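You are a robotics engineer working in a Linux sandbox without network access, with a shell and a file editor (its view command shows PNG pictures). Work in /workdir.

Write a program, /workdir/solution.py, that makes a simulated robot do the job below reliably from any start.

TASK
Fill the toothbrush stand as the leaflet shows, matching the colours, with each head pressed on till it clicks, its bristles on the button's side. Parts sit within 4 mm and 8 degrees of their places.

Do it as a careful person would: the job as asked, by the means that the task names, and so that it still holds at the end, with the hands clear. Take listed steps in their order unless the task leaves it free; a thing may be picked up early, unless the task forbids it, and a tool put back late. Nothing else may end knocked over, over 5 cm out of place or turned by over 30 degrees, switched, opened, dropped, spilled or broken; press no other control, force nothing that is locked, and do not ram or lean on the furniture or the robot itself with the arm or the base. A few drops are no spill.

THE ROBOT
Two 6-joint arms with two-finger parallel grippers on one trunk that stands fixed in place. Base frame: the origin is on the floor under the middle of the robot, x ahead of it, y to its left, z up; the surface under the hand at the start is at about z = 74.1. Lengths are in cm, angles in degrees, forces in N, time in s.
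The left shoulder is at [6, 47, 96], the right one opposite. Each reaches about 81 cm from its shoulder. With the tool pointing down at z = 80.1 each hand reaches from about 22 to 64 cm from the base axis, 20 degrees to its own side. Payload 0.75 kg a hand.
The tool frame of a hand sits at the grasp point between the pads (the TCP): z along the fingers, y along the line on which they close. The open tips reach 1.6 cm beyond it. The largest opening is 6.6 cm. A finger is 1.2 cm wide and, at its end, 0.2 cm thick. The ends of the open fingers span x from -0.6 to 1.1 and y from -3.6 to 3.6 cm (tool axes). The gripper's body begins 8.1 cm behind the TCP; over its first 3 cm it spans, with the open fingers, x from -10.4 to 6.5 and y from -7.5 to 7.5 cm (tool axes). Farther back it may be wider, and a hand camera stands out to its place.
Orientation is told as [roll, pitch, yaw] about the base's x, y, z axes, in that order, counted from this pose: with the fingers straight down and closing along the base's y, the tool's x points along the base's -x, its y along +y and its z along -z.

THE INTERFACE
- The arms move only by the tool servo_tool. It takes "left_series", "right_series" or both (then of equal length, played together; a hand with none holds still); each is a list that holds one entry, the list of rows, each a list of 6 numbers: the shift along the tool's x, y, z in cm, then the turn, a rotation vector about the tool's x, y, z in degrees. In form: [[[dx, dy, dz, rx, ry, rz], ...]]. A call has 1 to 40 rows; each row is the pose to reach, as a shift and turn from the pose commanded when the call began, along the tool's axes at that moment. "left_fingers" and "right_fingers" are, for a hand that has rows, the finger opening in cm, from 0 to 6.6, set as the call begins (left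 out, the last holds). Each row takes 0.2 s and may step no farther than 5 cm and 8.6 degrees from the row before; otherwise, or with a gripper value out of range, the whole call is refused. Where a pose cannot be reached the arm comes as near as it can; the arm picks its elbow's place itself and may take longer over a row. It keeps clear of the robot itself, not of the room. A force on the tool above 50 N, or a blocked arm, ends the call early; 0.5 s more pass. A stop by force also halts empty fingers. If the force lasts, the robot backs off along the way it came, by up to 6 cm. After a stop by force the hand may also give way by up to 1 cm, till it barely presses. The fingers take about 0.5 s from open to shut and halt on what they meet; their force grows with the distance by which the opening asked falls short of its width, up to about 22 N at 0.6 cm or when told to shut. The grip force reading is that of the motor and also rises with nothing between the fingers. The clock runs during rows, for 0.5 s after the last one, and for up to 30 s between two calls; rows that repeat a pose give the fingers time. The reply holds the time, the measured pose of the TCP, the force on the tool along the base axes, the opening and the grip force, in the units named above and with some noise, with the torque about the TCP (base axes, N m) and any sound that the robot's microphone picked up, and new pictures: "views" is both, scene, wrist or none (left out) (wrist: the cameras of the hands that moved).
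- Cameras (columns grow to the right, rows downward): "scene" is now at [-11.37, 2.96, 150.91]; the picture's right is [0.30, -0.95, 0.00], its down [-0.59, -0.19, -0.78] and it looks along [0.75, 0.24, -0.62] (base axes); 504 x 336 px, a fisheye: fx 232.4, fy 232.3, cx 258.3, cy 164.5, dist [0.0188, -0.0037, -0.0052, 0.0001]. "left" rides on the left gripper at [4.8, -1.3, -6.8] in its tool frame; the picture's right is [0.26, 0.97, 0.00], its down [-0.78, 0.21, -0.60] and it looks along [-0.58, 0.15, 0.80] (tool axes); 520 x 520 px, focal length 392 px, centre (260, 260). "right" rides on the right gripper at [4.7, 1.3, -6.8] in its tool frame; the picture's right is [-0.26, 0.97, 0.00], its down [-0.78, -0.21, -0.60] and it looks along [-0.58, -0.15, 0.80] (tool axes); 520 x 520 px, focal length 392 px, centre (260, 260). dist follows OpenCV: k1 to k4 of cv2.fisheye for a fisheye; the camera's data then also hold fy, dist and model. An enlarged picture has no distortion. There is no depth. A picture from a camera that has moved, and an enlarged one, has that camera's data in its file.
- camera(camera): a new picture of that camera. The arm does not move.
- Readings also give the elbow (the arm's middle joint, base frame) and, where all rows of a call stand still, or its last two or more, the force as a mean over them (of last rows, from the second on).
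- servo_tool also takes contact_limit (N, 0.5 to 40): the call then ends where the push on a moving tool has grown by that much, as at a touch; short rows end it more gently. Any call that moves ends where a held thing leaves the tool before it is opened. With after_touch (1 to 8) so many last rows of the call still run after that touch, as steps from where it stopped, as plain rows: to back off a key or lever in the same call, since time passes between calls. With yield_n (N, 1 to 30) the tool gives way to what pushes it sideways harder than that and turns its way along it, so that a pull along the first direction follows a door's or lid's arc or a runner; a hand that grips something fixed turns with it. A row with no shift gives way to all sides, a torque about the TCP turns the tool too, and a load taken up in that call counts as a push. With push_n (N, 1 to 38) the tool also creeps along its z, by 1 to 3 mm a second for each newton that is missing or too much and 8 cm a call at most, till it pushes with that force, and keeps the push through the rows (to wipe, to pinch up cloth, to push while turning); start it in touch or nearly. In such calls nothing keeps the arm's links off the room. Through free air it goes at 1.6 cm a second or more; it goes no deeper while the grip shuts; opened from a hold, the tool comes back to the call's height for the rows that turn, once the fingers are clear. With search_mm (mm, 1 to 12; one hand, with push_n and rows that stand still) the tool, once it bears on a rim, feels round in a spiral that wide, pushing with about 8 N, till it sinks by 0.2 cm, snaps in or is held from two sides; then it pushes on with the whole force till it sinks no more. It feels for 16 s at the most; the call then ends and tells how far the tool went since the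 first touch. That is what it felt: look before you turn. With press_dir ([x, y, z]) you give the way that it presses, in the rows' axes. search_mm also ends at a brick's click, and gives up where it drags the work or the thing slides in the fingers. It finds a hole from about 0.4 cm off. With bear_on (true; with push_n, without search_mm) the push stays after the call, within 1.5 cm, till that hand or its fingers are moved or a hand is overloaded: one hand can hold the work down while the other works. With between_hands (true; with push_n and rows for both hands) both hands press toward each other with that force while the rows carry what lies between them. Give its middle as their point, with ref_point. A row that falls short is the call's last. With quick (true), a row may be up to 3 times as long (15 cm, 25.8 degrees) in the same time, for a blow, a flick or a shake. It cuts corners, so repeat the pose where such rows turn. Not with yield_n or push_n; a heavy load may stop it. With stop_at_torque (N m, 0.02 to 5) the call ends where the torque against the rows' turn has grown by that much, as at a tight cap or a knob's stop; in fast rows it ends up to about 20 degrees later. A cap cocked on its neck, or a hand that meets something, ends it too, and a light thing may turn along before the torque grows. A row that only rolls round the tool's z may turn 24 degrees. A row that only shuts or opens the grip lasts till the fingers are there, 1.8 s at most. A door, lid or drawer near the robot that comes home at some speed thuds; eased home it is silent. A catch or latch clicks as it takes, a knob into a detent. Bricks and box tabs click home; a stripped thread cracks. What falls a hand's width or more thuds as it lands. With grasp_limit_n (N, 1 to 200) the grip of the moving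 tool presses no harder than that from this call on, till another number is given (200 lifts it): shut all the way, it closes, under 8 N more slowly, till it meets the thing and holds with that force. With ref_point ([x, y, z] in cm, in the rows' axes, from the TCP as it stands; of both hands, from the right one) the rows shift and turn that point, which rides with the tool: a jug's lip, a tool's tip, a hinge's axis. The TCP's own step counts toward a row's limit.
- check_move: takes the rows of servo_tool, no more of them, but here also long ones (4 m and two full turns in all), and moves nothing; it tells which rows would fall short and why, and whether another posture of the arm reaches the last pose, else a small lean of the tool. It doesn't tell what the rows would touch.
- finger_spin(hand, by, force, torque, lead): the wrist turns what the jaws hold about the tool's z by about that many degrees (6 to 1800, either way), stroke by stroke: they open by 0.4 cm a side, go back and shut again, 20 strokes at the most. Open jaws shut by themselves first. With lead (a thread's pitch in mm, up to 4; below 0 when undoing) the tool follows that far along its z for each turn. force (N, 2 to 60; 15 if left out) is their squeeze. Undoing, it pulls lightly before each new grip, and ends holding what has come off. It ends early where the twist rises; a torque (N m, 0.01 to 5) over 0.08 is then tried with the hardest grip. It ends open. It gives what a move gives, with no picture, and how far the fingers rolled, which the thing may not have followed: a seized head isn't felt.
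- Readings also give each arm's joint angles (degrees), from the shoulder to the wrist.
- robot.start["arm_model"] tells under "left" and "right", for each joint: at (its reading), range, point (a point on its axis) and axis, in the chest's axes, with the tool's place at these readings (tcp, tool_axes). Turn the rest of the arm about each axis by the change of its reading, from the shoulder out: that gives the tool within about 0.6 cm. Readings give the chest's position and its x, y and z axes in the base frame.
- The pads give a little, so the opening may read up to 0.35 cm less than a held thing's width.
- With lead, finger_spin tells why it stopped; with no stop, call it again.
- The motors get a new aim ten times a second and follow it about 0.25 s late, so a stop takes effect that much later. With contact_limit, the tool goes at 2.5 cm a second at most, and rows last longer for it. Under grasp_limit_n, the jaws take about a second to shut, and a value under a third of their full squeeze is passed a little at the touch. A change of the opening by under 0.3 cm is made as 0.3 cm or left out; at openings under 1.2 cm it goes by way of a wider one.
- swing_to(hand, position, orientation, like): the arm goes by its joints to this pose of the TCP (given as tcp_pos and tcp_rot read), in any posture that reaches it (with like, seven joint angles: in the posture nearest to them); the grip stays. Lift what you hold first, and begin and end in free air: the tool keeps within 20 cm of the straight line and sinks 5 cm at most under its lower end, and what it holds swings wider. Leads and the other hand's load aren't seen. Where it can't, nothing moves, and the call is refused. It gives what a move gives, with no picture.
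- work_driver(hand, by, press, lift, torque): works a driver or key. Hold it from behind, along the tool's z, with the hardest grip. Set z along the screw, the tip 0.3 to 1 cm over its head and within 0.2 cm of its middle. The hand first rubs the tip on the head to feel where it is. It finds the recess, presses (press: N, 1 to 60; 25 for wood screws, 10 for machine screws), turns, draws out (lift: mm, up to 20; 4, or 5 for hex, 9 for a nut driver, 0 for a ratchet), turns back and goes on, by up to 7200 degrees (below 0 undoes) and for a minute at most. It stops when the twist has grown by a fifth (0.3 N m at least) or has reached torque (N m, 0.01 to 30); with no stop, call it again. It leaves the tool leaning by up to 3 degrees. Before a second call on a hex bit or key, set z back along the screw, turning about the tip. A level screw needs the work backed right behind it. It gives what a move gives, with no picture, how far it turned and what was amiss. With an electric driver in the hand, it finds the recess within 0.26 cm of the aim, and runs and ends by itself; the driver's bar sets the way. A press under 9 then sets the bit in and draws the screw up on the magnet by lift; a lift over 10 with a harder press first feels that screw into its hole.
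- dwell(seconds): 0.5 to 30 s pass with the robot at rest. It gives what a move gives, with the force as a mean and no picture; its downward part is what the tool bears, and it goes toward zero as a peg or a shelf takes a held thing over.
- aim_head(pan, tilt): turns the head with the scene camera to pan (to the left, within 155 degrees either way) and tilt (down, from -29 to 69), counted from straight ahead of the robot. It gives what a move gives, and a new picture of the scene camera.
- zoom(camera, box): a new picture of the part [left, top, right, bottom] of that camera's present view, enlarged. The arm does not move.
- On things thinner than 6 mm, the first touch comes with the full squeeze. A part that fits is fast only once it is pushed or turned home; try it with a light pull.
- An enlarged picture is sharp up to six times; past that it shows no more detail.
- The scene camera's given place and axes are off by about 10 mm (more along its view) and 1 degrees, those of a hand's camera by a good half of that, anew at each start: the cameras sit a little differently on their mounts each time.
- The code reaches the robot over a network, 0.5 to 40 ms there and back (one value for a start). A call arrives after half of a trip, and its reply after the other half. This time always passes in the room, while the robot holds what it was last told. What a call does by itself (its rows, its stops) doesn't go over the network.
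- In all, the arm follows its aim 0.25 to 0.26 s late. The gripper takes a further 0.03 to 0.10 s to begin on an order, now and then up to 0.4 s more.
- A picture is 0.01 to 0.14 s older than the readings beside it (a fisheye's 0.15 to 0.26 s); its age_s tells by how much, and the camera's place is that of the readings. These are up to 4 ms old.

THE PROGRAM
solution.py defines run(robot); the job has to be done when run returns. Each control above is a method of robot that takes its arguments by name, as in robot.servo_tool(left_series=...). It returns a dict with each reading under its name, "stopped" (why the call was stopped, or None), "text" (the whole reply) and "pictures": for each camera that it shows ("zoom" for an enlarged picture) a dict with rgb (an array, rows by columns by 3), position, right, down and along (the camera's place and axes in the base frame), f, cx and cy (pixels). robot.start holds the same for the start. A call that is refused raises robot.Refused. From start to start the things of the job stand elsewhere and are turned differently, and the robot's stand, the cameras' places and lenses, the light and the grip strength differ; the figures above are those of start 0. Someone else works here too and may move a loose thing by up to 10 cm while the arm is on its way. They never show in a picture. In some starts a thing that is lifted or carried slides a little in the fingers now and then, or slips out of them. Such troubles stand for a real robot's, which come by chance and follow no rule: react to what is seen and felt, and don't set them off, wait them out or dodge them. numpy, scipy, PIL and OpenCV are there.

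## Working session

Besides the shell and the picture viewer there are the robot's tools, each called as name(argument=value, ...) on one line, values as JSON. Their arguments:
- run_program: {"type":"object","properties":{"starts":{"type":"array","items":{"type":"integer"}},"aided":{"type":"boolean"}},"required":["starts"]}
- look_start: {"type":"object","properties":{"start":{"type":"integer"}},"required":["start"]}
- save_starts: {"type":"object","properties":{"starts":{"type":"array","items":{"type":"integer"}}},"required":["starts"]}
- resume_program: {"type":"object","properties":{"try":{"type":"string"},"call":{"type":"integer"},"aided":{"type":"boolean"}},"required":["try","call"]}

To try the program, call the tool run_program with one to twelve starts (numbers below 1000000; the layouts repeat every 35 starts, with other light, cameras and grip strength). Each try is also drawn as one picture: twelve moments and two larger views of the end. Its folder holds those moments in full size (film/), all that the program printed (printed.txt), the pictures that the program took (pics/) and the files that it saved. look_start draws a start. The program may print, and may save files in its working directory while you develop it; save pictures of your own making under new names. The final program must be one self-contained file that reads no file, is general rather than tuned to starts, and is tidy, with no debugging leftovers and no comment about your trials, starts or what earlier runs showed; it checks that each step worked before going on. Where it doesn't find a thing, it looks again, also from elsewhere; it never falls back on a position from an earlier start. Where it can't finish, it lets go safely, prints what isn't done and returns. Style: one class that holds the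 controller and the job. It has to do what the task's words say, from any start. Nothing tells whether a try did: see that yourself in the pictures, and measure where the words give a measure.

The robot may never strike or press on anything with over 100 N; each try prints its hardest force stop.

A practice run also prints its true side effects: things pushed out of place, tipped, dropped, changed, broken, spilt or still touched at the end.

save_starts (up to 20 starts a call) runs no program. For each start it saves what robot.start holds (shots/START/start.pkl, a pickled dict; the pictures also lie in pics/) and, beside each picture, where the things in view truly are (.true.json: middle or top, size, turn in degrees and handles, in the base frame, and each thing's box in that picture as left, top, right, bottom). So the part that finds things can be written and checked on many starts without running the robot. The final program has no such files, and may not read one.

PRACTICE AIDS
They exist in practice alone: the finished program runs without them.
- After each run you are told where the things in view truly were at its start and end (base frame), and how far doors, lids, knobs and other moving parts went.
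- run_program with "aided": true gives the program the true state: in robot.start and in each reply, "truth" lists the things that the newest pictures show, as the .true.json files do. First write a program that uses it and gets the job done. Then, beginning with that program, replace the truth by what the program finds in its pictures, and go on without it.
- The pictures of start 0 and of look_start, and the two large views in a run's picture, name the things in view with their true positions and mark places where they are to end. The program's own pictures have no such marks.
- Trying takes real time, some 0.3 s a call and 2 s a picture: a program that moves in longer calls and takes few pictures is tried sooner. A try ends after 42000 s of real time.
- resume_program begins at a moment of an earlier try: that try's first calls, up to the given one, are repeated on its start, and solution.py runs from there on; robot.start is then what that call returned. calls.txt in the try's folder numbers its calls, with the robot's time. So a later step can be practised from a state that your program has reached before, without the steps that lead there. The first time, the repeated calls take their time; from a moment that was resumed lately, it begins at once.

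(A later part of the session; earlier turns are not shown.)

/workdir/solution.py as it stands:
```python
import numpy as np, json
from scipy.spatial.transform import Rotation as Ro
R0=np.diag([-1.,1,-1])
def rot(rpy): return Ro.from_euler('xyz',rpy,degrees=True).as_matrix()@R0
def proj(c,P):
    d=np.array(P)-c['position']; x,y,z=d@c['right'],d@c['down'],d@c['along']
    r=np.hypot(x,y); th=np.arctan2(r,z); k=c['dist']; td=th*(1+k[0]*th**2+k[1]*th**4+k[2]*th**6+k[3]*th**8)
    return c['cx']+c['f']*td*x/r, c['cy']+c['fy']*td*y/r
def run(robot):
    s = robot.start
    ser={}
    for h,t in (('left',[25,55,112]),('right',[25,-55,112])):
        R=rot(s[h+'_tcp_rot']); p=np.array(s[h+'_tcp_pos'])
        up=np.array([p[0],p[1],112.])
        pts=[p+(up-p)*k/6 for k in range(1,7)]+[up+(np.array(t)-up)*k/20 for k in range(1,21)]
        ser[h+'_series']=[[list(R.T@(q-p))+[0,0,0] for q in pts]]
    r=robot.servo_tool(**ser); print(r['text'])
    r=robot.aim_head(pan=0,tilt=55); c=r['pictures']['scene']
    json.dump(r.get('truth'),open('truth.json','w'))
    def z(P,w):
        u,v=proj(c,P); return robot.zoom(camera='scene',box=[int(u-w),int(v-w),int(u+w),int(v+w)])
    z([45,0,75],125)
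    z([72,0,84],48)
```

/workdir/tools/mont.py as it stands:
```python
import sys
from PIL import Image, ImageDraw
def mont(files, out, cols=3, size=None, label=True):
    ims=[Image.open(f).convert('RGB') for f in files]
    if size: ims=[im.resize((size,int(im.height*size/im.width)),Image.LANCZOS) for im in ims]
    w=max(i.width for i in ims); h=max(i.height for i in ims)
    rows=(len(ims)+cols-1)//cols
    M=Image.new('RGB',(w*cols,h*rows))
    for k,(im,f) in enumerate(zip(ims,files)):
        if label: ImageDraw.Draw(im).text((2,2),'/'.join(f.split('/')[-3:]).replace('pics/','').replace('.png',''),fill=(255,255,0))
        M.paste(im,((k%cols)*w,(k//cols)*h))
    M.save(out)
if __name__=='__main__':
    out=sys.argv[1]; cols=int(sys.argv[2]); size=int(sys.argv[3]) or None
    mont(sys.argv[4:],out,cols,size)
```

run_program(starts=[0,1,2], aided=true)

```text
start 0: the program ran to its end; ended at 3 s after 4 calls; force stops 0; side effects: none; picture: runs/004_start0/film.png
truly, at the start (base frame, cm): blue toothbrush handle middle [44.9, -21.7, 82.4], turned -96.0 degrees; brush head cover middle [35.4, 33.7, 79.8], turned 146.0 degrees; pink toothbrush handle middle [48.6, 16.0, 82.4], turned -96.0 degrees; pink marker ring middle [34.8, -16.2, 75.4], turned 46.0 degrees; brush head cover middle [55.3, -22.9, 78.9], turned -6.0 degrees; green toothbrush handle middle [45.4, -16.6, 82.4], turned -96.0 degrees; brush head cover middle [59.1, 22.6, 78.9], turned -144.0 degrees; yellow toothbrush handle middle [49.2, 21.1, 82.4], turned -96.0 degrees; brush head cover middle [24.4, -13.4, 78.9], turned -162.0 degrees; mint toothpaste tube middle [33.8, 39.2, 80.5], turned -11.0 degrees; dental floss dispenser middle [27.4, -33.7, 77.4],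 turned 51.0 degrees; sand timer middle [59.4, 36.9, 78.1], turned 92.0 degrees; tooth mug middle [40.2, -38.0, 78.3], turned -31.0 degrees; new brush head middle [34.9, 17.4, 78.4], turned -96.0 degrees; new brush head middle [35.5, 22.5, 78.4], turned -96.0 degrees; new brush head middle [31.7, -15.2, 78.4], turned -96.0 degrees
truly, at the end (base frame, cm): blue toothbrush handle middle [44.9, -21.7, 82.4], turned -96.0 degrees; brush head cover middle [35.4, 33.7, 79.8], turned 146.0 degrees; pink toothbrush handle middle [48.6, 16.0, 82.4], turned -96.0 degrees; pink marker ring middle [34.8, -16.2, 75.4], turned 46.0 degrees; brush head cover middle [55.3, -22.9, 78.9], turned -6.0 degrees; green toothbrush handle middle [45.4, -16.6, 82.4], turned -96.0 degrees; brush head cover middle [59.1, 22.6, 78.9], turned -144.0 degrees; yellow toothbrush handle middle [49.2, 21.1, 82.4], turned -96.0 degrees; brush head cover middle [24.4, -13.4, 78.9], turned -162.0 degrees; mint toothpaste tube middle [33.8, 39.2, 80.5], turned -11.0 degrees; dental floss dispenser middle [27.4, -33.7, 77.4], turned 51.0 degrees; sand timer middle [59.4, 36.9, 78.1], turned 92.0 degrees; tooth mug middle [40.2, -38.0, 78.3], turned -31.0 degrees; new brush head middle [34.9, 17.4, 78.4], turned -96.0 degrees; new brush head middle [35.5, 22.5, 78.4], turned -96.0 degrees; new brush head middle [31.7, -15.2, 78.4], turned -96.0 degrees
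time_s: 1.6
left_tcp_pos: [35.65, 21.69, 111.07]
left_tcp_rot: [0.4, 0.5, 0.0]
left_force: [-3.4, 2.4, -2.6]
left_wrist_torque: [-0.04, -0.09, 0.01]
left_width: 6.59
left_gripper_force: 0.1
left_joint angles: [40.5, 7.5, 0.0, 70.7, 0.0, 102.4, 40.4]
left_elbow: [13.51, 40.61, 125.01]
right_tcp_pos: [34.77, -5.45, 109.65]
right_tcp_rot: [0.4, -0.3, 0.4]
right_force: [0.1, -1.7, 0.4]
right_wrist_torque: [0.11, -0.05, 0.0]
right_width: 6.59
right_gripper_force: 0.1
right_joint angles: [55.3, 43.3, 0.0, 14.7, 0.1, 121.5, 54.9]
right_elbow: [20.2, -26.48, 113.71]
right hand out of reach, approached as far as the arm can: row 5 (row 5: joint 5 at its end (1 is at the shoulder); short by 1.3 cm and 0.0 degrees)
left joints allow a turn about the tool's z of: [210.0, -130.0]
right joints allow a turn about the tool's z of: [120.0, -230.0]
chest position: [0.01, -0.01, 96.0]
chest axes: [[1.0, 0.0, 0.0], [0.0, 1.0, 0.0], [0.0, 0.0, 1.0]]
head pan, tilt: [17.7, 38.5]

start 1: the program ran to its end; ended at 7 s after 4 calls; force stops 0; side effects: none; picture: runs/004_start1/film.png
truly, at the start (base frame, cm): blue toothbrush handle middle [48.7, -34.5, 81.5], turned -97.0 degrees; blue marker ring middle [37.5, -20.9, 74.3], turned -29.0 degrees; brush head cover middle [60.1, 9.7, 77.9], turned 122.0 degrees; pink toothbrush handle middle [53.1, 3.4, 81.5], turned -97.0 degrees; pink marker ring middle [35.4, -4.6, 74.3], turned 125.0 degrees; brush head cover middle [27.7, -33.7, 77.9], turned 36.0 degrees; green toothbrush handle middle [49.3, -29.3, 81.5], turned -97.0 degrees; green marker ring middle [38.4, 0.6, 74.3], turned 74.0 degrees; brush head cover middle [31.7, 16.1, 77.9], turned 32.0 degrees; yellow toothbrush handle middle [53.7, 8.5,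 81.5], turned -97.0 degrees; yellow marker ring middle [34.1, -11.0, 74.3], turned 95.0 degrees; brush head cover middle [26.3, -27.3, 74.4], turned 85.0 degrees; mint toothpaste tube middle [41.5, 23.3, 80.4], turned 115.0 degrees; dental floss dispenser middle [27.9, -14.8, 75.5], turned 113.0 degrees; sand timer middle [30.0, -1.2, 77.1], turned 7.0 degrees; tooth mug middle [45.5, -41.6, 77.7], turned 9.0 degrees
truly, at the end (base frame, cm): blue toothbrush handle middle [48.7, -34.5, 81.5], turned -97.0 degrees; brush head cover middle [60.1, 9.7, 77.9], turned 122.0 degrees; pink toothbrush handle middle [53.1, 3.4, 81.5], turned -97.0 degrees; pink marker ring middle [35.4, -4.6, 74.3], turned 125.0 degrees; brush head cover middle [27.7, -33.7, 77.9], turned 36.0 degrees; green toothbrush handle middle [49.3, -29.3, 81.5], turned -97.0 degrees; green marker ring middle [38.4, 0.6, 74.3], turned 74.0 degrees; brush head cover middle [31.7, 16.1, 77.9], turned 32.0 degrees; yellow toothbrush handle middle [53.7, 8.5, 81.5], turned -97.0 degrees; brush head cover middle [26.3, -27.3, 74.4], turned 85.0 degrees; mint toothpaste tube middle [41.5, 23.3, 80.4], turned 115.0 degrees; dental floss dispenser middle [27.9, -14.8, 75.5], turned 113.0 degrees; sand timer middle [30.0, -1.2, 77.1], turned 7.0 degrees; tooth mug middle [45.5, -41.6, 77.7], turned 9.0 degrees; new brush head middle [38.6, 5.0, 77.4], turned -97.0 degrees; new brush head middle [39.2, 10.2, 77.4], turned -97.0 degrees
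time_s: 5.7
left_tcp_pos: [24.6, 54.95, 111.77]
left_tcp_rot: [-0.4, 0.6, -0.2]
left_force: [-1.0, -0.6, 0.5]
left_wrist_torque: [-0.04, 0.1, -0.02]
left_width: 6.6
left_gripper_force: 0.0
left_joint angles: [-23.2, -28.0, 0.0, 105.6, 0.1, 103.2, -23.4]
left_elbow: [-2.1, 43.47, 125.29]
right_tcp_pos: [24.86, -54.69, 111.67]
right_tcp_rot: [0.7, 0.6, 0.3]
right_force: [-1.9, 0.7, -2.1]
right_wrist_torque: [0.06, -0.03, 0.02]
right_width: 6.6
right_gripper_force: 0.0
right_joint angles: [-22.6, -27.7, 0.0, 105.6, 0.4, 103.0, -22.8]
right_elbow: [-2.01, -43.69, 125.3]
left joints allow a turn about the tool's z of: [150.0, -190.0]
right joints allow a turn about the tool's z of: [190.0, -150.0]
chest position: [0.0, 0.01, 96.01]
chest axes: [[1.0, 0.0, 0.0], [0.0, 1.0, 0.0], [0.0, 0.0, 1.0]]
head pan, tilt: [-13.6, 50.7]

start 2: the program ran to its end; ended at 7 s after 4 calls; force stops 0; side effects: none; picture: runs/004_start2/film.png
truly, at the start (base frame, cm): blue toothbrush handle middle [54.7, -28.5, 82.2], turned -82.0 degrees; blue marker ring middle [36.3, -1.4, 75.0], turned 151.0 degrees; brush head cover middle [58.8, -7.1, 78.7], turned 98.0 degrees; pink toothbrush handle middle [49.6, 9.5, 82.2], turned -82.0 degrees; pink marker ring middle [41.8, -21.2, 75.0], turned 90.0 degrees; brush head cover middle [33.7, -33.1, 78.7], turned -3.0 degrees; green toothbrush handle middle [54.0, -23.3, 82.2], turned -82.0 degrees; green marker ring middle [47.3, -24.0, 75.0], turned 87.0 degrees; brush head cover middle [31.4, -14.0, 78.7], turned -24.0 degrees; yellow toothbrush handle middle [48.9, 14.7, 82.2], turned -82.0 degrees; yellow marker ring middle [37.7, -16.8, 75.0], turned -14.0 degrees; brush head cover middle [32.1, -21.9, 78.7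], turned 163.0 degrees; mint toothpaste tube middle [50.1, 28.2, 81.2], turned -47.0 degrees; dental floss dispenser middle [66.2, -30.6, 76.2], turned 114.0 degrees; sand timer middle [56.9, 4.2, 77.8], turned -174.0 degrees; tooth mug middle [37.2, -41.2, 78.0], turned -113.0 degrees
truly, at the end (base frame, cm): blue toothbrush handle middle [54.7, -28.5, 82.2], turned -82.0 degrees; blue marker ring middle [36.3, -1.4, 75.0], turned 151.0 degrees; brush head cover middle [58.8, -7.1, 78.7], turned 98.0 degrees; pink toothbrush handle middle [49.6, 9.5, 82.2], turned -82.0 degrees; brush head cover middle [33.7, -33.1, 78.7], turned -3.0 degrees; green toothbrush handle middle [54.0, -23.3, 82.2], turned -82.0 degrees; brush head cover middle [31.4, -14.0, 78.7], turned -24.0 degrees; yellow toothbrush handle middle [48.9, 14.7, 82.2], turned -82.0 degrees; brush head cover middle [32.1, -21.9, 78.7], turned 163.0 degrees; mint toothpaste tube middle [50.1, 28.2, 81.2], turned -47.0 degrees; dental floss dispenser middle [66.2, -30.6, 76.2], turned 114.0 degrees; sand timer middle [56.9, 4.2, 77.8], turned -174.0 degrees; tooth mug middle [37.2, -41.2, 78.0], turned -113.0 degrees; new brush head middle [36.0, 7.7, 78.1], turned -82.0 degrees; new brush head middle [35.3, 12.9, 78.1], turned -82.0 degrees; new brush head middle [40.4, -25.2, 78.1], turned -82.0 degrees
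time_s: 5.7
left_tcp_pos: [24.7, 54.97, 111.36]
left_tcp_rot: [-0.9, 0.8, -0.2]
left_force: [-1.7, -0.8, -1.4]
left_wrist_torque: [-0.07, 0.09, 0.0]
left_width: 6.59
left_gripper_force: 0.1
left_joint angles: [-23.5, -27.7, 0.0, 106.2, 0.5, 102.7, -23.7]
left_elbow: [-1.91, 43.5, 125.29]
right_tcp_pos: [24.73, -54.96, 111.72]
right_tcp_rot: [0.4, 0.6, 0.3]
right_force: [-0.2, -0.2, -0.5]
right_wrist_torque: [0.04, 0.06, 0.01]
right_width: 6.59
right_gripper_force: 0.0
right_joint angles: [-23.2, -27.8, 0.0, 105.5, 0.2, 103.0, -23.5]
right_elbow: [-2.01, -43.62, 125.28]
left joints allow a turn about the tool's z of: [150.0, -190.0]
right joints allow a turn about the tool's z of: [190.0, -150.0]
chest position: [-0.0, 0.0, 95.98]
chest axes: [[1.0, 0.0, 0.0], [0.0, 1.0, 0.0], [0.0, 0.0, 1.0]]
head pan, tilt: [-19.5, 50.4]
```

```bash
cd /workdir; ls runs/004_start1/pics; python3 tools/mont.py /tmp/m.png 2 800 runs/004_start[12]/pics/*_zoom.png
```

```text
000_left.json
000_left.png
000_right.json
000_right.png
000_scene.json
000_scene.png
003_scene.json
003_scene.png
004_zoom.json
004_zoom.png
005_zoom.json
005_zoom.png
```

View /tmp/m.png

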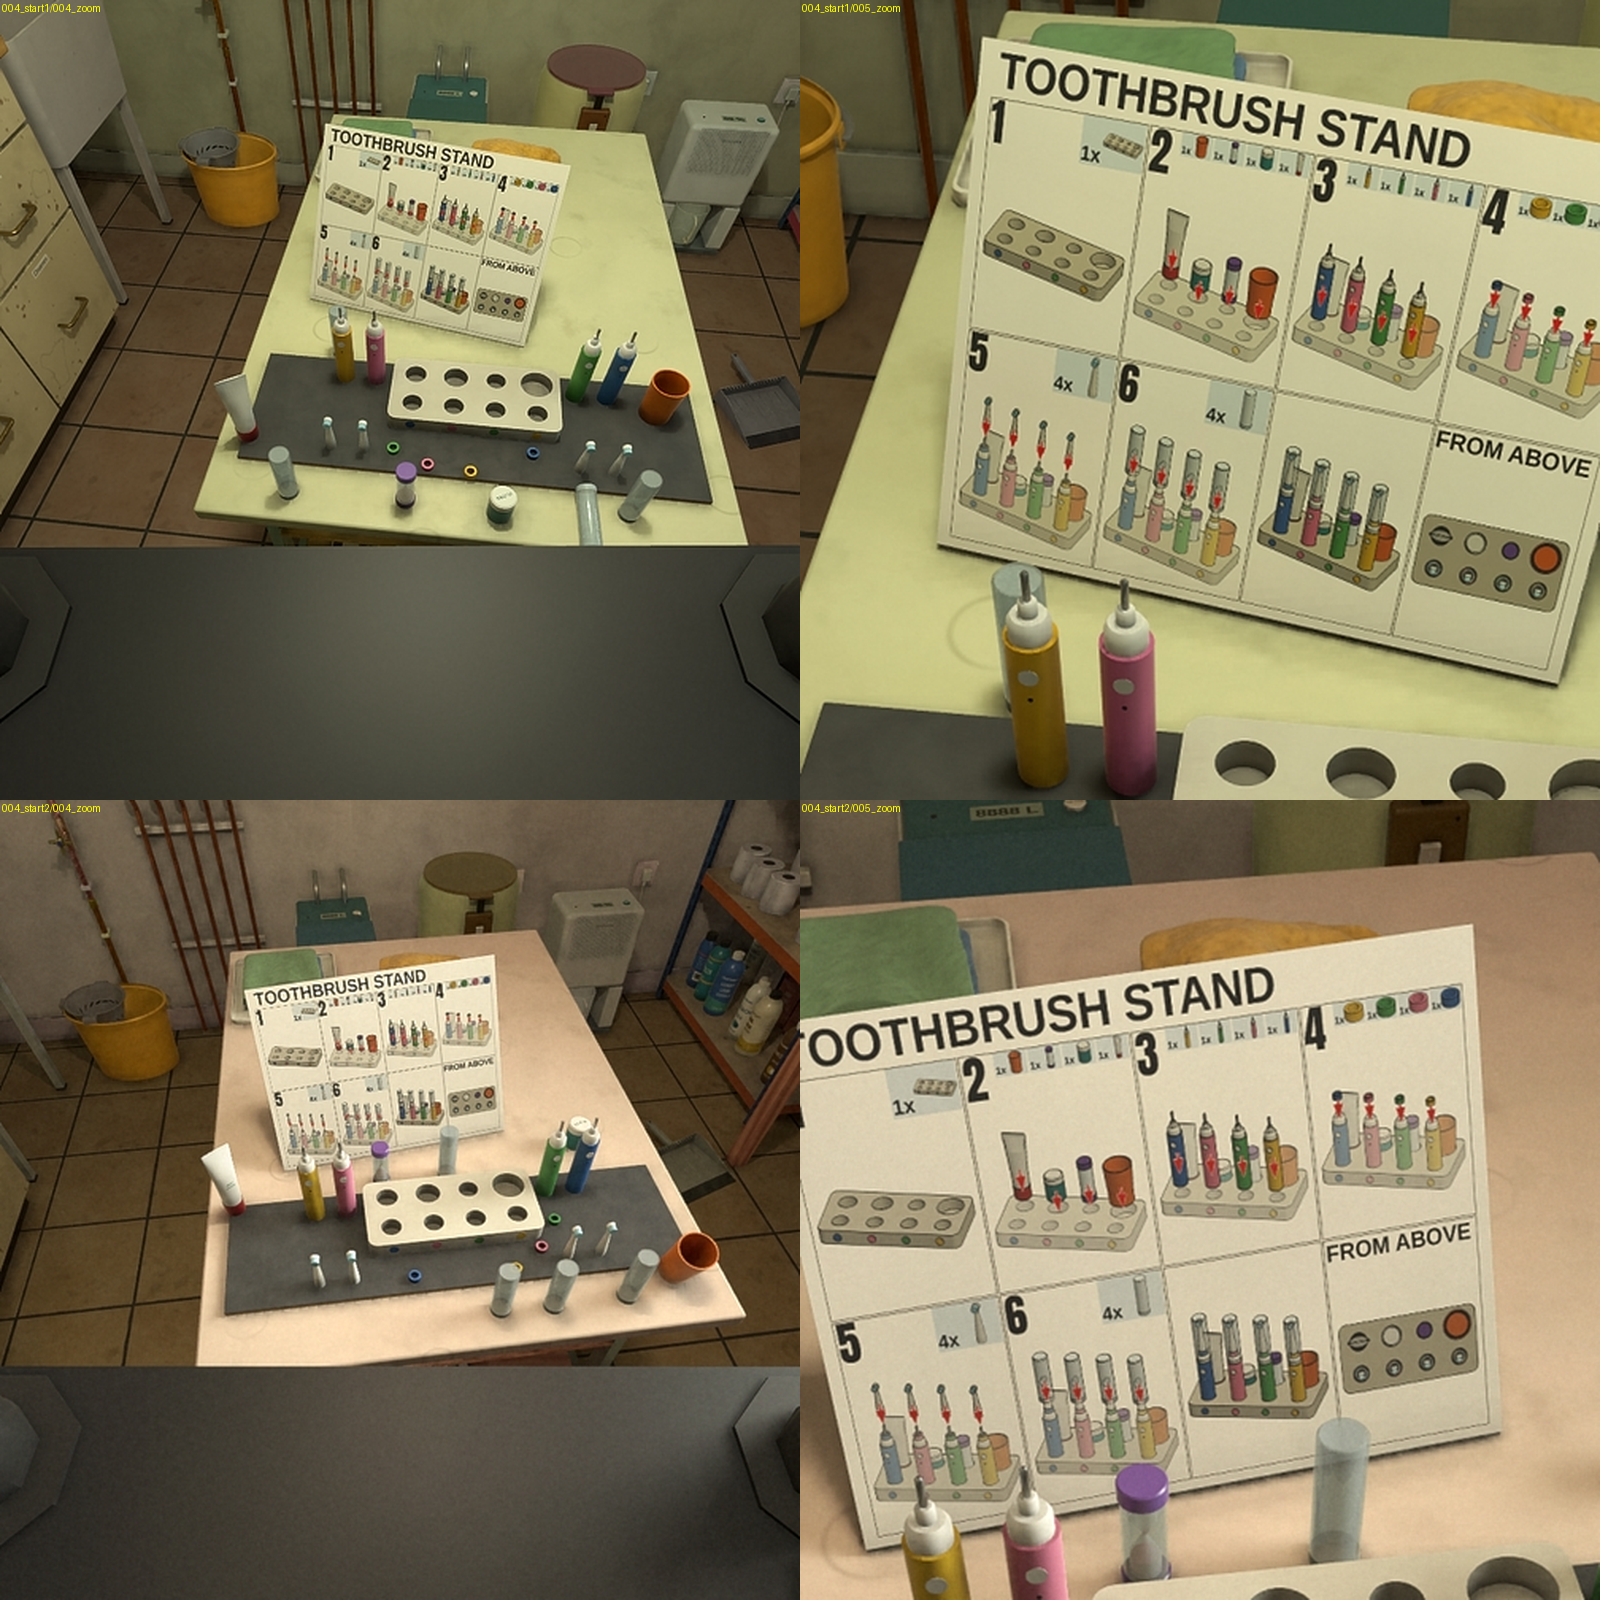

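```bash
cd /workdir; cat > tools/stats.py <<'EOF'
import json,glob,numpy as np
from collections import defaultdict
D=defaultdict(list)
for s in [i for i in range(20) if i!=17]:
    T=json.load(open(f'shots/{s}/pics/000_scene.true.json'))['things']
    for t in T: D[t['name']].append((s,t))
for n in ['mint toothpaste tube','dental floss dispenser','sand timer','tooth mug','pink toothbrush handle']:
    print(n)
    for s,t in D[n]: print('  ',s,*t['centre'],'|',*t['size'],'|',t['yaw'],t['tilt'],t['foot_top_z'])
for n in D:
    c=np.array([t['centre'] for s,t in D[n]]); print(n,len(c),c.min(0),c.max(0),set(tuple(t['size']) for s,t in D[n]),[(s,t['tilt'],t['centre']) for s,t in D[n] if t['tilt']>0])
EOF
python3 tools/stats.py
```

```text
mint toothpaste tube
   0 33.8 39.2 80.5 | 4.4 3.2 12.9 | -11.0 0 [74.1, 87.0]
   1 41.5 23.3 80.4 | 4.5 3.3 13.1 | 115.0 0 [73.9, 87.0]
   2 50.1 28.2 81.2 | 4.6 3.3 13.4 | -47.0 0 [74.5, 87.9]
   3 62.8 21.9 80.0 | 4.3 3.1 12.4 | -112.0 0 [73.8, 86.2]
   4 62.4 14.6 79.8 | 4.6 3.3 13.3 | -15.0 0 [73.1, 86.4]
   5 67.5 14.1 80.3 | 4.6 3.3 13.3 | -55.0 0 [73.6, 86.9]
   6 42.4 39.2 81.1 | 4.2 3.1 12.3 | 105.0 0 [74.9, 87.2]
   7 29.9 7.6 81.0 | 4.6 3.3 13.3 | -119.0 0 [74.4, 87.7]
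   8 49.8 37.7 81.6 | 4.7 3.5 13.8 | -29.0 0 [74.7, 88.5]
   9 53.6 41.9 79.7 | 4.3 3.1 12.5 | 95.0 0 [73.5, 86.0]
   10 44.1 33.2 81.6 | 4.4 3.2 12.7 | 152.0 0 [75.3, 88.0]
   11 23.6 33.0 79.1 | 4.1 3.0 11.9 | -94.0 0 [73.1, 85.0]
   12 57.7 15.2 81.2 | 4.6 3.3 13.4 | -161.0 0 [74.5, 87.9]
   13 40.4 23.3 80.8 | 4.3 3.2 12.6 | -45.0 0 [74.5, 87.1]
   14 60.1 30.0 79.8 | 4.6 3.3 13.4 | -121.0 0 [73.1, 86.5]
   15 57.3 18.2 79.1 | 4.2 3.0 12.1 | 143.0 0 [73.0, 85.1]
   16 62.2 27.5 81.6 | 4.2 3.1 12.3 | 157.0 0 [75.4, 87.8]
   18 30.6 4.9 80.6 | 4.5 3.3 13.2 | -69.0 0 [74.0, 87.1]
   19 35.3 15.8 80.4 | 4.4 3.2 12.7 | -84.0 0 [74.1, 86.8]
dental floss dispenser
   0 27.4 -33.7 77.4 | 3.7 3.7 4.8 | 51.0 0 [74.9, 79.8]
   1 27.9 -14.8 75.5 | 3.7 3.7 4.9 | 113.0 0 [73.0, 77.9]
   2 66.2 -30.6 76.2 | 3.8 3.8 5.0 | 114.0 0 [73.6, 78.7]
   3 51.7 -38.6 77.0 | 3.6 3.6 4.7 | -166.0 0 [74.7, 79.3]
   4 27.9 -24.5 75.6 | 3.8 3.8 5.0 | -47.0 0 [73.1, 78.1]
   5 27.2 -8.2 76.1 | 3.8 3.8 5.0 | -162.0 0 [73.6, 78.6]
   6 38.5 -23.3 75.8 | 3.5 3.5 4.6 | -83.0 90 [73.4, 78.2]
   7 24.8 -18.7 76.9 | 3.8 3.8 5.0 | -139.0 0 [74.4, 79.4]
   8 50.4 -33.3 77.3 | 4.0 4.0 5.2 | 180.0 0 [74.7, 79.9]
   9 40.5 -29.4 75.8 | 3.6 3.6 4.7 | 5.0 0 [73.5, 78.2]
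   10 55.8 -21.7 76.8 | 3.6 3.6 4.8 | 179.0 0 [74.4, 79.2]
   11 43.7 -24.5 76.2 | 3.4 3.4 4.5 | -126.0 0 [74.0, 78.5]
   12 28.9 -0.8 77.0 | 3.8 3.8 5.0 | 109.0 0 [74.5, 79.5]
   13 28.9 -26.5 76.0 | 3.6 3.6 4.7 | 124.0 0 [73.7, 78.4]
   14 42.4 -28.5 76.4 | 3.8 3.8 5.0 | -138.0 0 [73.9, 78.9]
   15 65.6 -43.4 75.3 | 3.5 3.5 4.5 | -167.0 0 [73.0, 77.6]
   16 56.5 -39.5 76.9 | 3.5 3.5 4.6 | 42.0 0 [74.6, 79.2]
   18 35.1 -17.8 75.8 | 3.8 3.8 4.9 | -77.0 90 [73.6, 78.0]
   19 32.3 -42.5 76.5 | 3.6 3.6 4.8 | -121.0 0 [74.1, 78.9]
sand timer
   0 59.4 36.9 78.1 | 2.9 2.9 8.1 | 92.0 0 [74.1, 82.2]
   1 30.0 -1.2 77.1 | 2.9 2.9 8.2 | 7.0 0 [73.0, 81.2]
   2 56.9 4.2 77.8 | 3.0 3.0 8.4 | -174.0 0 [73.6, 82.0]
   3 26.2 11.1 77.7 | 2.8 2.8 7.8 | -174.0 0 [73.8, 81.6]
   4 48.8 26.0 78.1 | 3.0 3.0 8.3 | -24.0 0 [74.0, 82.3]
   5 68.1 20.7 77.8 | 3.0 3.0 8.3 | 2.0 0 [73.6, 81.9]
   6 29.7 8.9 77.9 | 2.7 2.7 7.7 | 69.0 0 [74.1, 81.8]
   7 31.6 0.5 78.5 | 3.0 3.0 8.3 | 171.0 0 [74.4, 82.7]
   8 56.1 21.5 78.2 | 3.1 3.1 8.6 | -134.0 0 [73.9, 82.5]
   9 24.1 29.9 77.4 | 2.8 2.8 7.8 | -45.0 0 [73.5, 81.3]
   10 57.6 12.9 78.4 | 2.8 2.8 8.0 | -14.0 0 [74.4, 82.3]
   11 44.0 35.9 77.7 | 2.7 2.7 7.4 | -9.0 0 [74.0, 81.4]
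   12 64.8 23.2 78.7 | 3.0 3.0 8.4 | 22.0 0 [74.5, 82.9]
   13 50.0 34.2 77.6 | 2.8 2.8 7.9 | 175.0 0 [73.7, 81.5]
   14 29.4 9.1 77.3 | 3.0 3.0 8.4 | -77.0 0 [73.1, 81.4]
   15 56.3 5.8 76.8 | 2.7 2.7 7.6 | 52.0 0 [73.0, 80.6]
   16 36.3 29.2 78.4 | 2.8 2.8 7.7 | 163.0 0 [74.6, 82.3]
   18 37.3 30.9 79.0 | 2.9 2.9 8.2 | 59.0 0 [74.9, 83.1]
   19 31.6 28.1 78.1 | 2.8 2.8 7.9 | 110.0 0 [74.1, 82.0]
tooth mug
   0 40.2 -38.0 78.3 | 5.5 5.5 7.6 | -31.0 12 [73.8, 82.7]
   1 45.5 -41.6 77.7 | 5.6 5.6 7.7 | 9.0 0 [73.9, 81.6]
   2 37.2 -41.2 78.0 | 5.7 5.7 7.8 | -113.0 14 [73.3, 82.8]
   3 47.7 -46.7 78.3 | 5.3 5.3 7.3 | 78.0 0 [74.7, 82.0]
   4 35.5 -39.2 77.9 | 5.7 5.7 7.8 | -8.0 0 [74.0, 81.8]
   5 42.5 -38.2 78.3 | 5.7 5.7 7.8 | -54.0 0 [74.4, 82.3]
   6 50.3 -22.7 78.5 | 5.3 5.3 7.2 | 103.0 0 [74.9, 82.1]
   7 53.4 -44.8 78.3 | 5.7 5.7 7.8 | 175.0 0 [74.4, 82.2]
   8 66.5 -24.8 77.9 | 5.9 5.9 8.1 | 116.0 0 [73.9, 82.0]
   9 60.4 -26.6 78.0 | 5.4 5.4 7.3 | -118.0 0 [74.3, 81.7]
   10 27.6 -30.8 78.1 | 5.5 5.5 7.5 | 145.0 0 [74.4, 81.8]
   11 54.2 -26.0 77.5 | 5.1 5.1 7.0 | -121.0 0 [74.0, 81.0]
   12 58.5 -21.9 78.4 | 5.7 5.7 7.8 | -30.0 0 [74.5, 82.4]
   13 56.1 -35.2 77.8 | 5.4 5.4 7.4 | 48.0 13 [73.3, 82.2]
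   14 52.0 -29.6 77.8 | 5.8 5.8 7.8 | -74.0 0 [73.9, 81.8]
   15 35.6 -41.8 77.0 | 5.2 5.2 7.1 | 175.0 15 [72.8, 81.2]
   16 36.7 -39.1 78.6 | 5.3 5.3 7.2 | 50.0 14 [74.2, 83.0]
   18 48.0 -40.7 78.7 | 5.7 5.7 7.7 | -160.0 0 [74.9, 82.6]
   19 62.5 -34.3 76.9 | 5.5 5.5 7.5 | -161.0 0 [73.2, 80.6]
pink toothbrush handle
   0 48.6 16.0 82.4 | 2.9 2.9 14.9 | -96.0 0 [74.9, 89.9]
   1 53.1 3.4 81.5 | 3.0 3.0 15.2 | -97.0 0 [73.9, 89.0]
   2 49.6 9.5 82.2 | 3.0 3.0 15.5 | -82.0 0 [74.5, 90.0]
   3 48.7 7.7 81.9 | 2.8 2.8 14.4 | -79.0 0 [74.7, 89.1]
   4 52.4 11.0 81.7 | 3.0 3.0 15.3 | -96.0 0 [74.0, 89.3]
   5 52.7 7.8 82.1 | 3.0 3.0 15.4 | -99.0 0 [74.4, 89.9]
   6 49.3 27.3 82.0 | 2.8 2.8 14.2 | -79.0 0 [74.9, 89.1]
   7 50.6 -2.3 83.0 | 3.0 3.0 15.4 | -103.0 0 [75.3, 90.7]
   8 49.2 19.0 82.7 | 3.1 3.1 16.0 | -87.0 0 [74.7, 90.7]
   9 48.6 24.6 81.6 | 2.8 2.8 14.5 | -76.0 0 [74.3, 88.8]
   10 50.9 13.5 82.6 | 2.9 2.9 14.7 | -93.0 0 [75.3, 90.0]
   11 47.7 26.8 80.9 | 2.7 2.7 13.7 | -76.0 0 [74.0, 87.7]
   12 50.9 14.4 83.1 | 3.0 3.0 15.5 | -89.0 0 [75.4, 90.8]
   13 50.7 12.6 81.8 | 2.9 2.9 14.6 | -91.0 0 [74.5, 89.1]
   14 51.7 22.4 81.6 | 3.0 3.0 15.5 | -87.0 0 [73.9, 89.4]
   15 49.0 7.5 80.9 | 2.7 2.7 14.0 | -83.0 0 [73.9, 87.9]
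   16 56.0 11.9 82.6 | 2.8 2.8 14.3 | -103.0 0 [75.4, 89.7]
   18 51.7 15.1 82.5 | 3.0 3.0 15.2 | -81.0 0 [74.9, 90.1]
   19 45.4 11.1 81.4 | 2.9 2.9 14.7 | -87.0 0 [74.1, 88.8]
blue toothbrush handle 19 [ 42.4 -39.6  80.9] [ 58.3 -11.5  83.1] {(2.8, 2.8, 14.2), (2.9, 2.9, 14.9), (2.9, 2.9, 14.7), (2.9, 2.9, 14.6), (2.7, 2.7, 14.0), (2.8, 2.8, 14.4), (3.1, 3.1, 16.0), (2.8, 2.8, 14.5), (2.8, 2.8, 14.3), (3.0, 3.0, 15.3), (3.0, 3.0, 15.5), (3.0, 3.0, 15.4), (2.7, 2.7, 13.7), (3.0, 3.0, 15.2)} []
brush head cover 76 [ 22.1 -44.7  74.4] [74.  44.1 80.4] {(3.0, 2.9, 9.9), (2.8, 2.7, 9.3), (3.1, 2.9, 10.0), (2.9, 2.8, 9.5), (2.7, 2.6, 8.9), (2.8, 2.7, 9.2), (2.9, 2.7, 9.4), (2.8, 2.6, 9.1), (2.9, 2.7, 9.5), (3.2, 3.0, 10.4), (2.9, 2.8, 9.7), (3.0, 2.9, 10.0), (3.0, 2.8, 9.8)} [(1, 90, [26.3, -27.3, 74.4]), (5, 90, [28.9, 15.4, 75.1]), (9, 90, [30.0, 2.7, 74.8]), (11, 90, [66.8, -13.6, 74.4]), (18, 90, [29.0, 7.9, 75.4])]
pink toothbrush handle 19 [45.4 -2.3 80.9] [56.  27.3 83.1] {(2.8, 2.8, 14.2), (2.9, 2.9, 14.9), (2.9, 2.9, 14.7), (2.9, 2.9, 14.6), (2.7, 2.7, 14.0), (2.8, 2.8, 14.4), (3.1, 3.1, 16.0), (2.8, 2.8, 14.5), (2.8, 2.8, 14.3), (3.0, 3.0, 15.3), (3.0, 3.0, 15.5), (3.0, 3.0, 15.4), (2.7, 2.7, 13.7), (3.0, 3.0, 15.2)} []
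pink marker ring 19 [ 30.4 -33.4  74.3] [49.9 24.  75.9] {(1.9, 1.9, 0.9), (1.8, 1.8, 0.9), (1.7, 1.7, 0.8), (1.7, 1.7, 0.9), (1.9, 1.9, 1.0)} []
green toothbrush handle 19 [ 43.5 -34.5  80.9] [57.1 -6.3 83.1] {(2.8, 2.8, 14.2), (2.9, 2.9, 14.9), (2.9, 2.9, 14.7), (2.9, 2.9, 14.6), (2.7, 2.7, 14.0), (2.8, 2.8, 14.4), (3.1, 3.1, 16.0), (2.8, 2.8, 14.5), (2.8, 2.8, 14.3), (3.0, 3.0, 15.3), (3.0, 3.0, 15.5), (3.0, 3.0, 15.4), (2.7, 2.7, 13.7), (3.0, 3.0, 15.2)} []
yellow toothbrush handle 19 [45.1  2.7 80.9] [57.2 32.6 83.1] {(2.8, 2.8, 14.2), (2.9, 2.9, 14.9), (2.9, 2.9, 14.7), (2.9, 2.9, 14.6), (2.7, 2.7, 14.0), (2.8, 2.8, 14.4), (3.1, 3.1, 16.0), (2.8, 2.8, 14.5), (2.8, 2.8, 14.3), (3.0, 3.0, 15.3), (3.0, 3.0, 15.5), (3.0, 3.0, 15.4), (2.7, 2.7, 13.7), (3.0, 3.0, 15.2)} []
mint toothpaste tube 19 [23.6  4.9 79.1] [67.5 41.9 81.6] {(4.5, 3.3, 13.1), (4.5, 3.3, 13.2), (4.4, 3.2, 12.9), (4.6, 3.3, 13.4), (4.3, 3.1, 12.4), (4.2, 3.1, 12.3), (4.3, 3.1, 12.5), (4.4, 3.2, 12.7), (4.2, 3.0, 12.1), (4.3, 3.2, 12.6), (4.7, 3.5, 13.8), (4.1, 3.0, 11.9), (4.6, 3.3, 13.3)} []
dental floss dispenser 19 [ 24.8 -43.4  75.3] [66.2 -0.8 77.4] {(3.7, 3.7, 4.8), (3.7, 3.7, 4.9), (4.0, 4.0, 5.2), (3.5, 3.5, 4.6), (3.5, 3.5, 4.5), (3.8, 3.8, 5.0), (3.6, 3.6, 4.7), (3.6, 3.6, 4.8), (3.8, 3.8, 4.9), (3.4, 3.4, 4.5)} [(6, 90, [38.5, -23.3, 75.8]), (18, 90, [35.1, -17.8, 75.8])]
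sand timer 19 [24.1 -1.2 76.8] [68.1 36.9 79. ] {(2.7, 2.7, 7.6), (2.9, 2.9, 8.1), (2.9, 2.9, 8.2), (3.1, 3.1, 8.6), (2.8, 2.8, 8.0), (2.7, 2.7, 7.7), (2.8, 2.8, 7.8), (2.7, 2.7, 7.4), (2.8, 2.8, 7.9), (2.8, 2.8, 7.7), (3.0, 3.0, 8.3), (3.0, 3.0, 8.4)} []
tooth mug 19 [ 27.6 -46.7  76.9] [ 66.5 -21.9  78.7] {(5.8, 5.8, 7.8), (5.1, 5.1, 7.0), (5.5, 5.5, 7.6), (5.9, 5.9, 8.1), (5.5, 5.5, 7.5), (5.2, 5.2, 7.1), (5.7, 5.7, 7.7), (5.3, 5.3, 7.3), (5.3, 5.3, 7.2), (5.7, 5.7, 7.8), (5.4, 5.4, 7.4), (5.6, 5.6, 7.7), (5.4, 5.4, 7.3)} [(0, 12, [40.2, -38.0, 78.3]), (2, 14, [37.2, -41.2, 78.0]), (13, 13, [56.1, -35.2, 77.8]), (15, 15, [35.6, -41.8, 77.0]), (16, 14, [36.7, -39.1, 78.6])]
new brush head 7 [ 31.7 -16.5  77.2] [44.3 22.5 78.8] {(1.4, 1.6, 6.3), (1.5, 1.7, 6.8), (1.6, 1.8, 7.1), (1.5, 1.7, 6.6)} []
blue marker ring 16 [ 29.7 -20.9  74.3] [47.2 21.8 75.8] {(1.9, 1.9, 1.0), (1.8, 1.8, 0.9), (1.9, 1.9, 0.9), (1.7, 1.7, 0.9)} [(16, 90, [32.5, -8.5, 75.4])]
green marker ring 17 [ 31.7 -24.   74.3] [51.2 25.5 75.9] {(1.9, 1.9, 0.9), (1.8, 1.8, 0.9), (1.7, 1.7, 0.8), (1.7, 1.7, 0.9), (1.9, 1.9, 1.0)} [(18, 90, [35.4, -0.8, 74.8])]
yellow marker ring 17 [ 30.9 -27.3  74.3] [48.6 12.7 75.9] {(1.9, 1.9, 0.9), (1.8, 1.8, 0.9), (1.7, 1.7, 0.8), (1.7, 1.7, 0.9), (1.9, 1.9, 1.0)} []
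```

```bash
cd /workdir; mkdir -p exp; cat > exp/base.py <<'EOF'
import numpy as np, json, pickle, time
from scipy.spatial.transform import Rotation as Ro
R0=np.diag([-1.,1,-1])
def rot(rpy): return Ro.from_euler('xyz',rpy,degrees=True).as_matrix()@R0
def Rx(a): c,s=np.cos(a),np.sin(a); return np.array([[1,0,0],[0,c,-s],[0,s,c]])
def Ry(a): c,s=np.cos(a),np.sin(a); return np.array([[c,0,s],[0,1,0],[-s,0,c]])
def Rz(a): c,s=np.cos(a),np.sin(a); return np.array([[c,-s,0],[s,c,0],[0,0,1]])
def pose(R,p): T=np.eye(4); T[:3,:3]=R; T[:3,3]=p; return T
SG={'left':-1.,'right':1.}
LU=np.hypot(5.955,30); AU=np.arctan2(5.955,30); LF=30.; LT=19.98
def fk(h,q):
    q=np.radians(q); s=SG[h]
    R=Rz(s*q[0])@Ry(q[1]); p=np.array([6,-47*s,96.])+R@[5.955,0,30]
    R=R@Ry(q[2]); p=p+R@[0,0,LF]
    R=R@Rz(s*q[3])@Ry(q[4])@Rz(s*q[5])
    return pose(R,p+R[:,2]*LT)
def ik(h,T,near=None):
    s=SG[h]; w=T[:3,3]-LT*T[:3,2]-[6,-47*s,96.]
    a=np.arctan2(w[1],w[0]); d=np.linalg.norm(w)
    c=(d*d-LU*LU-LF*LF)/(2*LU*LF)
    if abs(c)>1: return None
    e=np.arccos(c); b=np.arctan2(np.hypot(w[0],w[1]),w[2])-np.arctan2(LF*np.sin(e),LU+LF*c)
    q2=b-AU; q3=e+AU
    M=(Rz(a)@Ry(q2+q3)).T@T[:3,:3]
    q5=np.arccos(np.clip(M[2,2],-1,1)); q4=np.arctan2(M[1,2],M[0,2]); q6=np.arctan2(M[2,1],-M[2,0])
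    A=np.degrees([s*a,q2,q3,s*q4,q5,s*q6]); B=A.copy(); B[3]=(A[3]+360)%360-180; B[5]=(A[5]+360)%360-180; B[4]*=-1
    if near is None: return A
    return A if np.abs(A-near).sum()<np.abs(B-near).sum() else B
def fish(c,x,y):
    r=np.hypot(x,y)+1e-12; th=np.arctan(r); k=c['dist']; td=th*(1+k[0]*th**2+k[1]*th**4+k[2]*th**6+k[3]*th**8)
    return c['cx']+c['f']*td*x/r, c['cy']+c['fy']*td*y/r
def proj(c,P):
    d=np.array(P)-c['position']; x,y,z=d@c['right'],d@c['down'],d@c['along']
    if 'dist' in c: return fish(c,x/z,y/z)
    return c['cx']+c['f']*x/z,c['cy']+c['f']*y/z
def tool(p,az,tilt,roll=0):
    return pose(Rz(np.radians(az))@Ry(np.radians(180-tilt))@Rz(np.radians(roll)),p)
class Bot:
    def __init__(s,robot):
        s.robot=robot; s.st=dict(robot.start); s.log=[]; s.rec('start',{},robot.start); s.cam=dict(robot.start['pictures'])
        s.cmd={h:s.T(h) for h in SG}
    def rec(s,name,kw,r):
        d={k:v for k,v in r.items() if k!='pictures'}; d['pictures']={k:{a:b for a,b in v.items() if a!='rgb'} for k,v in r.get('pictures',{}).items()}
        s.log.append((name,kw,d,time.time()))
    def save(s): pickle.dump(s.log,open('log.pkl','wb'))
    def call(s,name,**kw):
        r=getattr(s.robot,name)(**kw); s.rec(name,kw,r); s.st.update(r); s.cam.update(r.get('pictures',{})); return r
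    def q(s,h): return np.delete(np.array(s.st[h+'_joint angles']),2)
    def T(s,h): return pose(rot(s.st[h+'_tcp_rot']),s.st[h+'_tcp_pos'])
    def rows(s,h,Ts):
        I=np.linalg.inv(s.cmd[h]); out=[]
        for T in Ts:
            D=I@T; out.append([float(v) for v in D[:3,3]]+[float(v) for v in Ro.from_matrix(D[:3,:3]).as_rotvec(degrees=True)])
        return out
    def servo(s,h,Ts,fingers=None,**kw):
        for i in range(0,len(Ts),40):
            a=dict(kw); a[h+'_series']=[s.rows(h,Ts[i:i+40])]
            if fingers is not None: a[h+'_fingers']=fingers
            r=s.call('servo_tool',**a); s.cmd[h]=Ts[i:i+40][-1]; s.log[-1][2]['cmd']=s.cmd[h]
            if r['stopped']: print('STOP',r['stopped']); s.cmd[h]=s.T(h); break
        return r
    def goq(s,h,q1,step=3.,**kw):
        q0=ik(h,s.cmd[h],s.q(h)); q1=np.array(q1,float)
        if q0 is None: q0=s.q(h)
        n=max(2,int(np.abs(q1-q0).max()/step)+1)
        while True:
            Ts=[fk(h,q0+(q1-q0)*k/n) for k in range(n+1)]
            if all(np.linalg.norm(a[:3,3]-b[:3,3])<4 and Ro.from_matrix(a[:3,:3].T@b[:3,:3]).magnitude()<.13 for a,b in zip(Ts,Ts[1:])): break
            n+=2
        return s.servo(h,Ts[1:],**kw)
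    def go(s,h,T,**kw): return s.goq(h,ik(h,T,s.q(h)),**kw)
    def line(s,h,T,step=1.,**kw):
        A=s.cmd[h]; rv=Ro.from_matrix(A[:3,:3].T@T[:3,:3]).as_rotvec()
        n=int(max(np.linalg.norm(T[:3,3]-A[:3,3])/step,np.linalg.norm(rv)/.07))+1
        return s.servo(h,[pose(A[:3,:3]@Ro.from_rotvec(rv*k/n).as_matrix(),A[:3,3]+(T[:3,3]-A[:3,3])*k/n) for k in range(1,n+1)],**kw)
    def park(s,h):
        q=s.q(h); s.goq(h,[q[0],-25,100,0,100,q[5]],step=5); s.goq(h,[-20,-25,100,0,100,0],step=6)
    def zoom(s,cam,P,w):
        u,v=proj(s.cam[cam],P); return s.call('zoom',camera=cam,box=[int(u-w),int(v-w),int(u+w),int(v+w)])
EOF
cat > /tmp/t.py <<'EOF'
import sys; sys.path.insert(0,'exp')
from base import *
for n in (0,1,5):
  s=pickle.load(open(f'shots/{n}/start.pkl','rb'))
  for h in SG:
    m=s['arm_model'][h]; q=np.delete(m['at'],2); T=fk(h,q); print(T[:3,3]-m['tcp'],np.abs(T[:3,:3]-np.array(m['tool_axes']).T).max(), np.abs(T[:3,:3]-rot(s[h+'_tcp_rot'])).max(), ik(h,T)-q)
for n in range(20):
  if n==17: continue
  s=pickle.load(open(f'shots/{n}/start.pkl','rb')); p=s['pictures']
  print(n,s['left_tcp_pos'],s['right_tcp_pos'],s['head pan, tilt'],p['scene']['position'],p['scene']['f'],p['left']['f'],p['right']['f'])
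EOF
python3 /tmp/t.py; cat runs/004_start1/pics/00[345]*.json
cat exp/base.py > solution.py; cat >> solution.py <<'EOF'
def run(robot):
    b=Bot(robot)
    for h in SG: b.park(h)
    b.call('aim_head',pan=0,tilt=52); c=b.cam['scene']
    for y in (-.15,.16):
        for x in (-.5,-.165,.165,.5):
            u,v=fish(c,x,y); w=42 if abs(x)<.3 else 38
            b.call('zoom',camera='scene',box=[u-w,v-w,u+w,v+w])
    b.save()
EOF
```

```text
[-6.78650764e-03  4.74731698e-03  9.59900737e+01] 0.0009262047588413144 0.0004092039235941477 [-7.10542736e-15 -9.76996262e-15  4.26325641e-14  2.36764276e-17
 -2.84217094e-14 -7.10542736e-15]
[-6.33696424e-03 -2.13013083e-03  9.59946533e+01] 0.0009286691703213612 0.0014762093804332344 [-7.10542736e-15  7.10542736e-15 -1.42108547e-14  7.25114413e-16
  1.42108547e-14 -7.10542736e-15]
[-3.44466417e-03 -1.29928758e-03  9.59964243e+01] 0.0007935222217236972 0.0008616228165843412 [ 0.00000000e+00 -1.42108547e-14  0.00000000e+00 -1.52308721e-15
  1.42108547e-14  7.10542736e-15]
[-1.13073831e-02  3.74366285e-03  9.59939783e+01] 0.0008601231643437443 0.001651730613861549 [ 0.00000000e+00 -7.10542736e-15  2.84217094e-14 -6.10622664e-16
 -2.84217094e-14  0.00000000e+00]
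[-1.23694008e-02 -8.54476954e-04  9.59979396e+01] 0.0008757337796802601 0.000785273759088401 [ 7.10542736e-15 -7.10542736e-15  1.42108547e-14  1.18308141e-15
  0.00000000e+00  7.10542736e-15]
[-4.77549666e-03 -5.36885797e-03  9.59996946e+01] 0.0008352638270080395 0.0013540035290464866 [-7.10542736e-15 -7.10542736e-15  2.84217094e-14  9.29811783e-16
 -1.42108547e-14 -7.10542736e-15]
0 [35.78, 21.52, 106.22] [34.81, -5.42, 100.86] [17.7, 38.5] [-11.37   2.96 150.91] 232.4 391.5 391.5
1 [33.35, 11.39, 98.45] [31.48, -15.98, 108.56] [-13.6, 50.7] [-12.35  -2.02 148.95] 232.4 391.5 391.5
2 [28.17, 6.14, 104.89] [31.74, -15.47, 106.88] [-19.5, 50.4] [-12.57  -2.89 148.99] 232.4 391.5 391.5
3 [30.29, 18.28, 108.9] [28.0, -6.99, 108.4] [-2.8, 39.2] [-10.99  -0.48 150.79] 232.4 391.5 391.5
4 [38.38, 26.28, 97.85] [34.26, -7.95, 101.71] [-10.3, 68.8] [-14.66  -1.09 146.61] 232.4 391.5 391.5
5 [33.07, 12.27, 99.94] [31.16, -16.65, 108.83] [-27.2, 41.5] [-12.22  -4.35 150.41] 232.4 391.5 391.5
6 [35.66, 37.78, 99.98] [34.86, -4.73, 96.45] [24.3, 49.1] [-12.71   3.6  149.19] 232.4 391.5 391.5
7 [34.22, 8.25, 99.76] [35.01, -22.65, 107.72] [-0.4, 34.6] [-1.063e+01 -7.000e-02  1.516e+02] 232.4 391.5 391.5
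8 [30.93, 17.17, 105.24] [33.64, -10.48, 100.87] [12.7, 50.7] [-12.32   1.89 148.94] 232.4 391.5 391.5
9 [37.79, 34.51, 99.85] [35.22, -0.98, 95.89] [20.4, 62.7] [-14.09   2.47 147.31] 232.4 391.5 391.5
10 [36.08, 21.07, 105.95] [33.53, -10.76, 99.06] [-4.6, 66.4] [-14.23  -0.53 146.87] 232.4 391.5 391.5
11 [43.88, 39.1, 103.72] [34.65, -6.13, 101.21] [-0.9, 68.7] [-1.4550e+01 -1.0000e-01  1.4661e+02] 232.4 391.5 391.5
12 [26.41, 11.8, 108.36] [38.81, -14.99, 97.1] [-12.1, 43.8] [-11.59  -1.94 150.03] 232.4 391.5 391.5
13 [27.38, 9.25, 108.2] [36.41, -20.3, 100.29] [13.1, 49.3] [-12.18   1.98 149.16] 232.4 391.5 391.5
14 [35.62, 21.8, 103.41] [34.13, -8.65, 100.08] [14.3, 29.8] [-10.66   2.55 152.44] 232.4 391.5 391.5
15 [26.04, 12.66, 107.54] [31.23, -16.3, 106.04] [-14.3, 38.9] [-11.26  -2.41 150.84] 232.4 391.5 391.5
16 [35.87, 21.27, 102.56] [34.22, -8.19, 97.04] [-5.3, 43.2] [-11.37  -0.87 150.12] 232.4 391.5 391.5
18 [33.03, 12.45, 102.68] [26.28, -11.81, 106.86] [-20.6, 41.9] [-11.82  -3.34 150.34] 232.4 391.5 391.5
19 [26.35, 12.02, 107.49] [32.73, -13.04, 103.18] [3.1, 61.9] [-13.55   0.4  147.41] 232.4 391.5 391.5
{"position": [-12.61, 0.0, 148.33], "right": [0.0008, -1.0, 0.0], "down": [-0.8182, -0.0007, -0.5749], "along": [0.5749, 0.0005, -0.8182], "f": 232.4, "cx": 258.3, "cy": 164.5, "fy": 232.3, "dist": [0.0188, -0.0037, -0.0052, 0.0001], "model": "fisheye", "age_s": 0.211}{"position": [-12.61, 0.0, 148.33], "right": [0.0008, -1.0, 0.0], "down": [-0.8182, -0.0007, -0.5749], "along": [0.5749, 0.0005, -0.8182], "f": 369.5, "cx": 252.7, "cy": 282.5, "age_s": 0.221}{"position": [-12.61, 0.0, 148.33], "right": [0.0008, -1.0, 0.0], "down": [-0.8182, -0.0007, -0.5749], "along": [0.5749, 0.0005, -0.8182], "f": 1070.3, "cx": 253.3, "cy": 616.8, "age_s": 0.231}
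```

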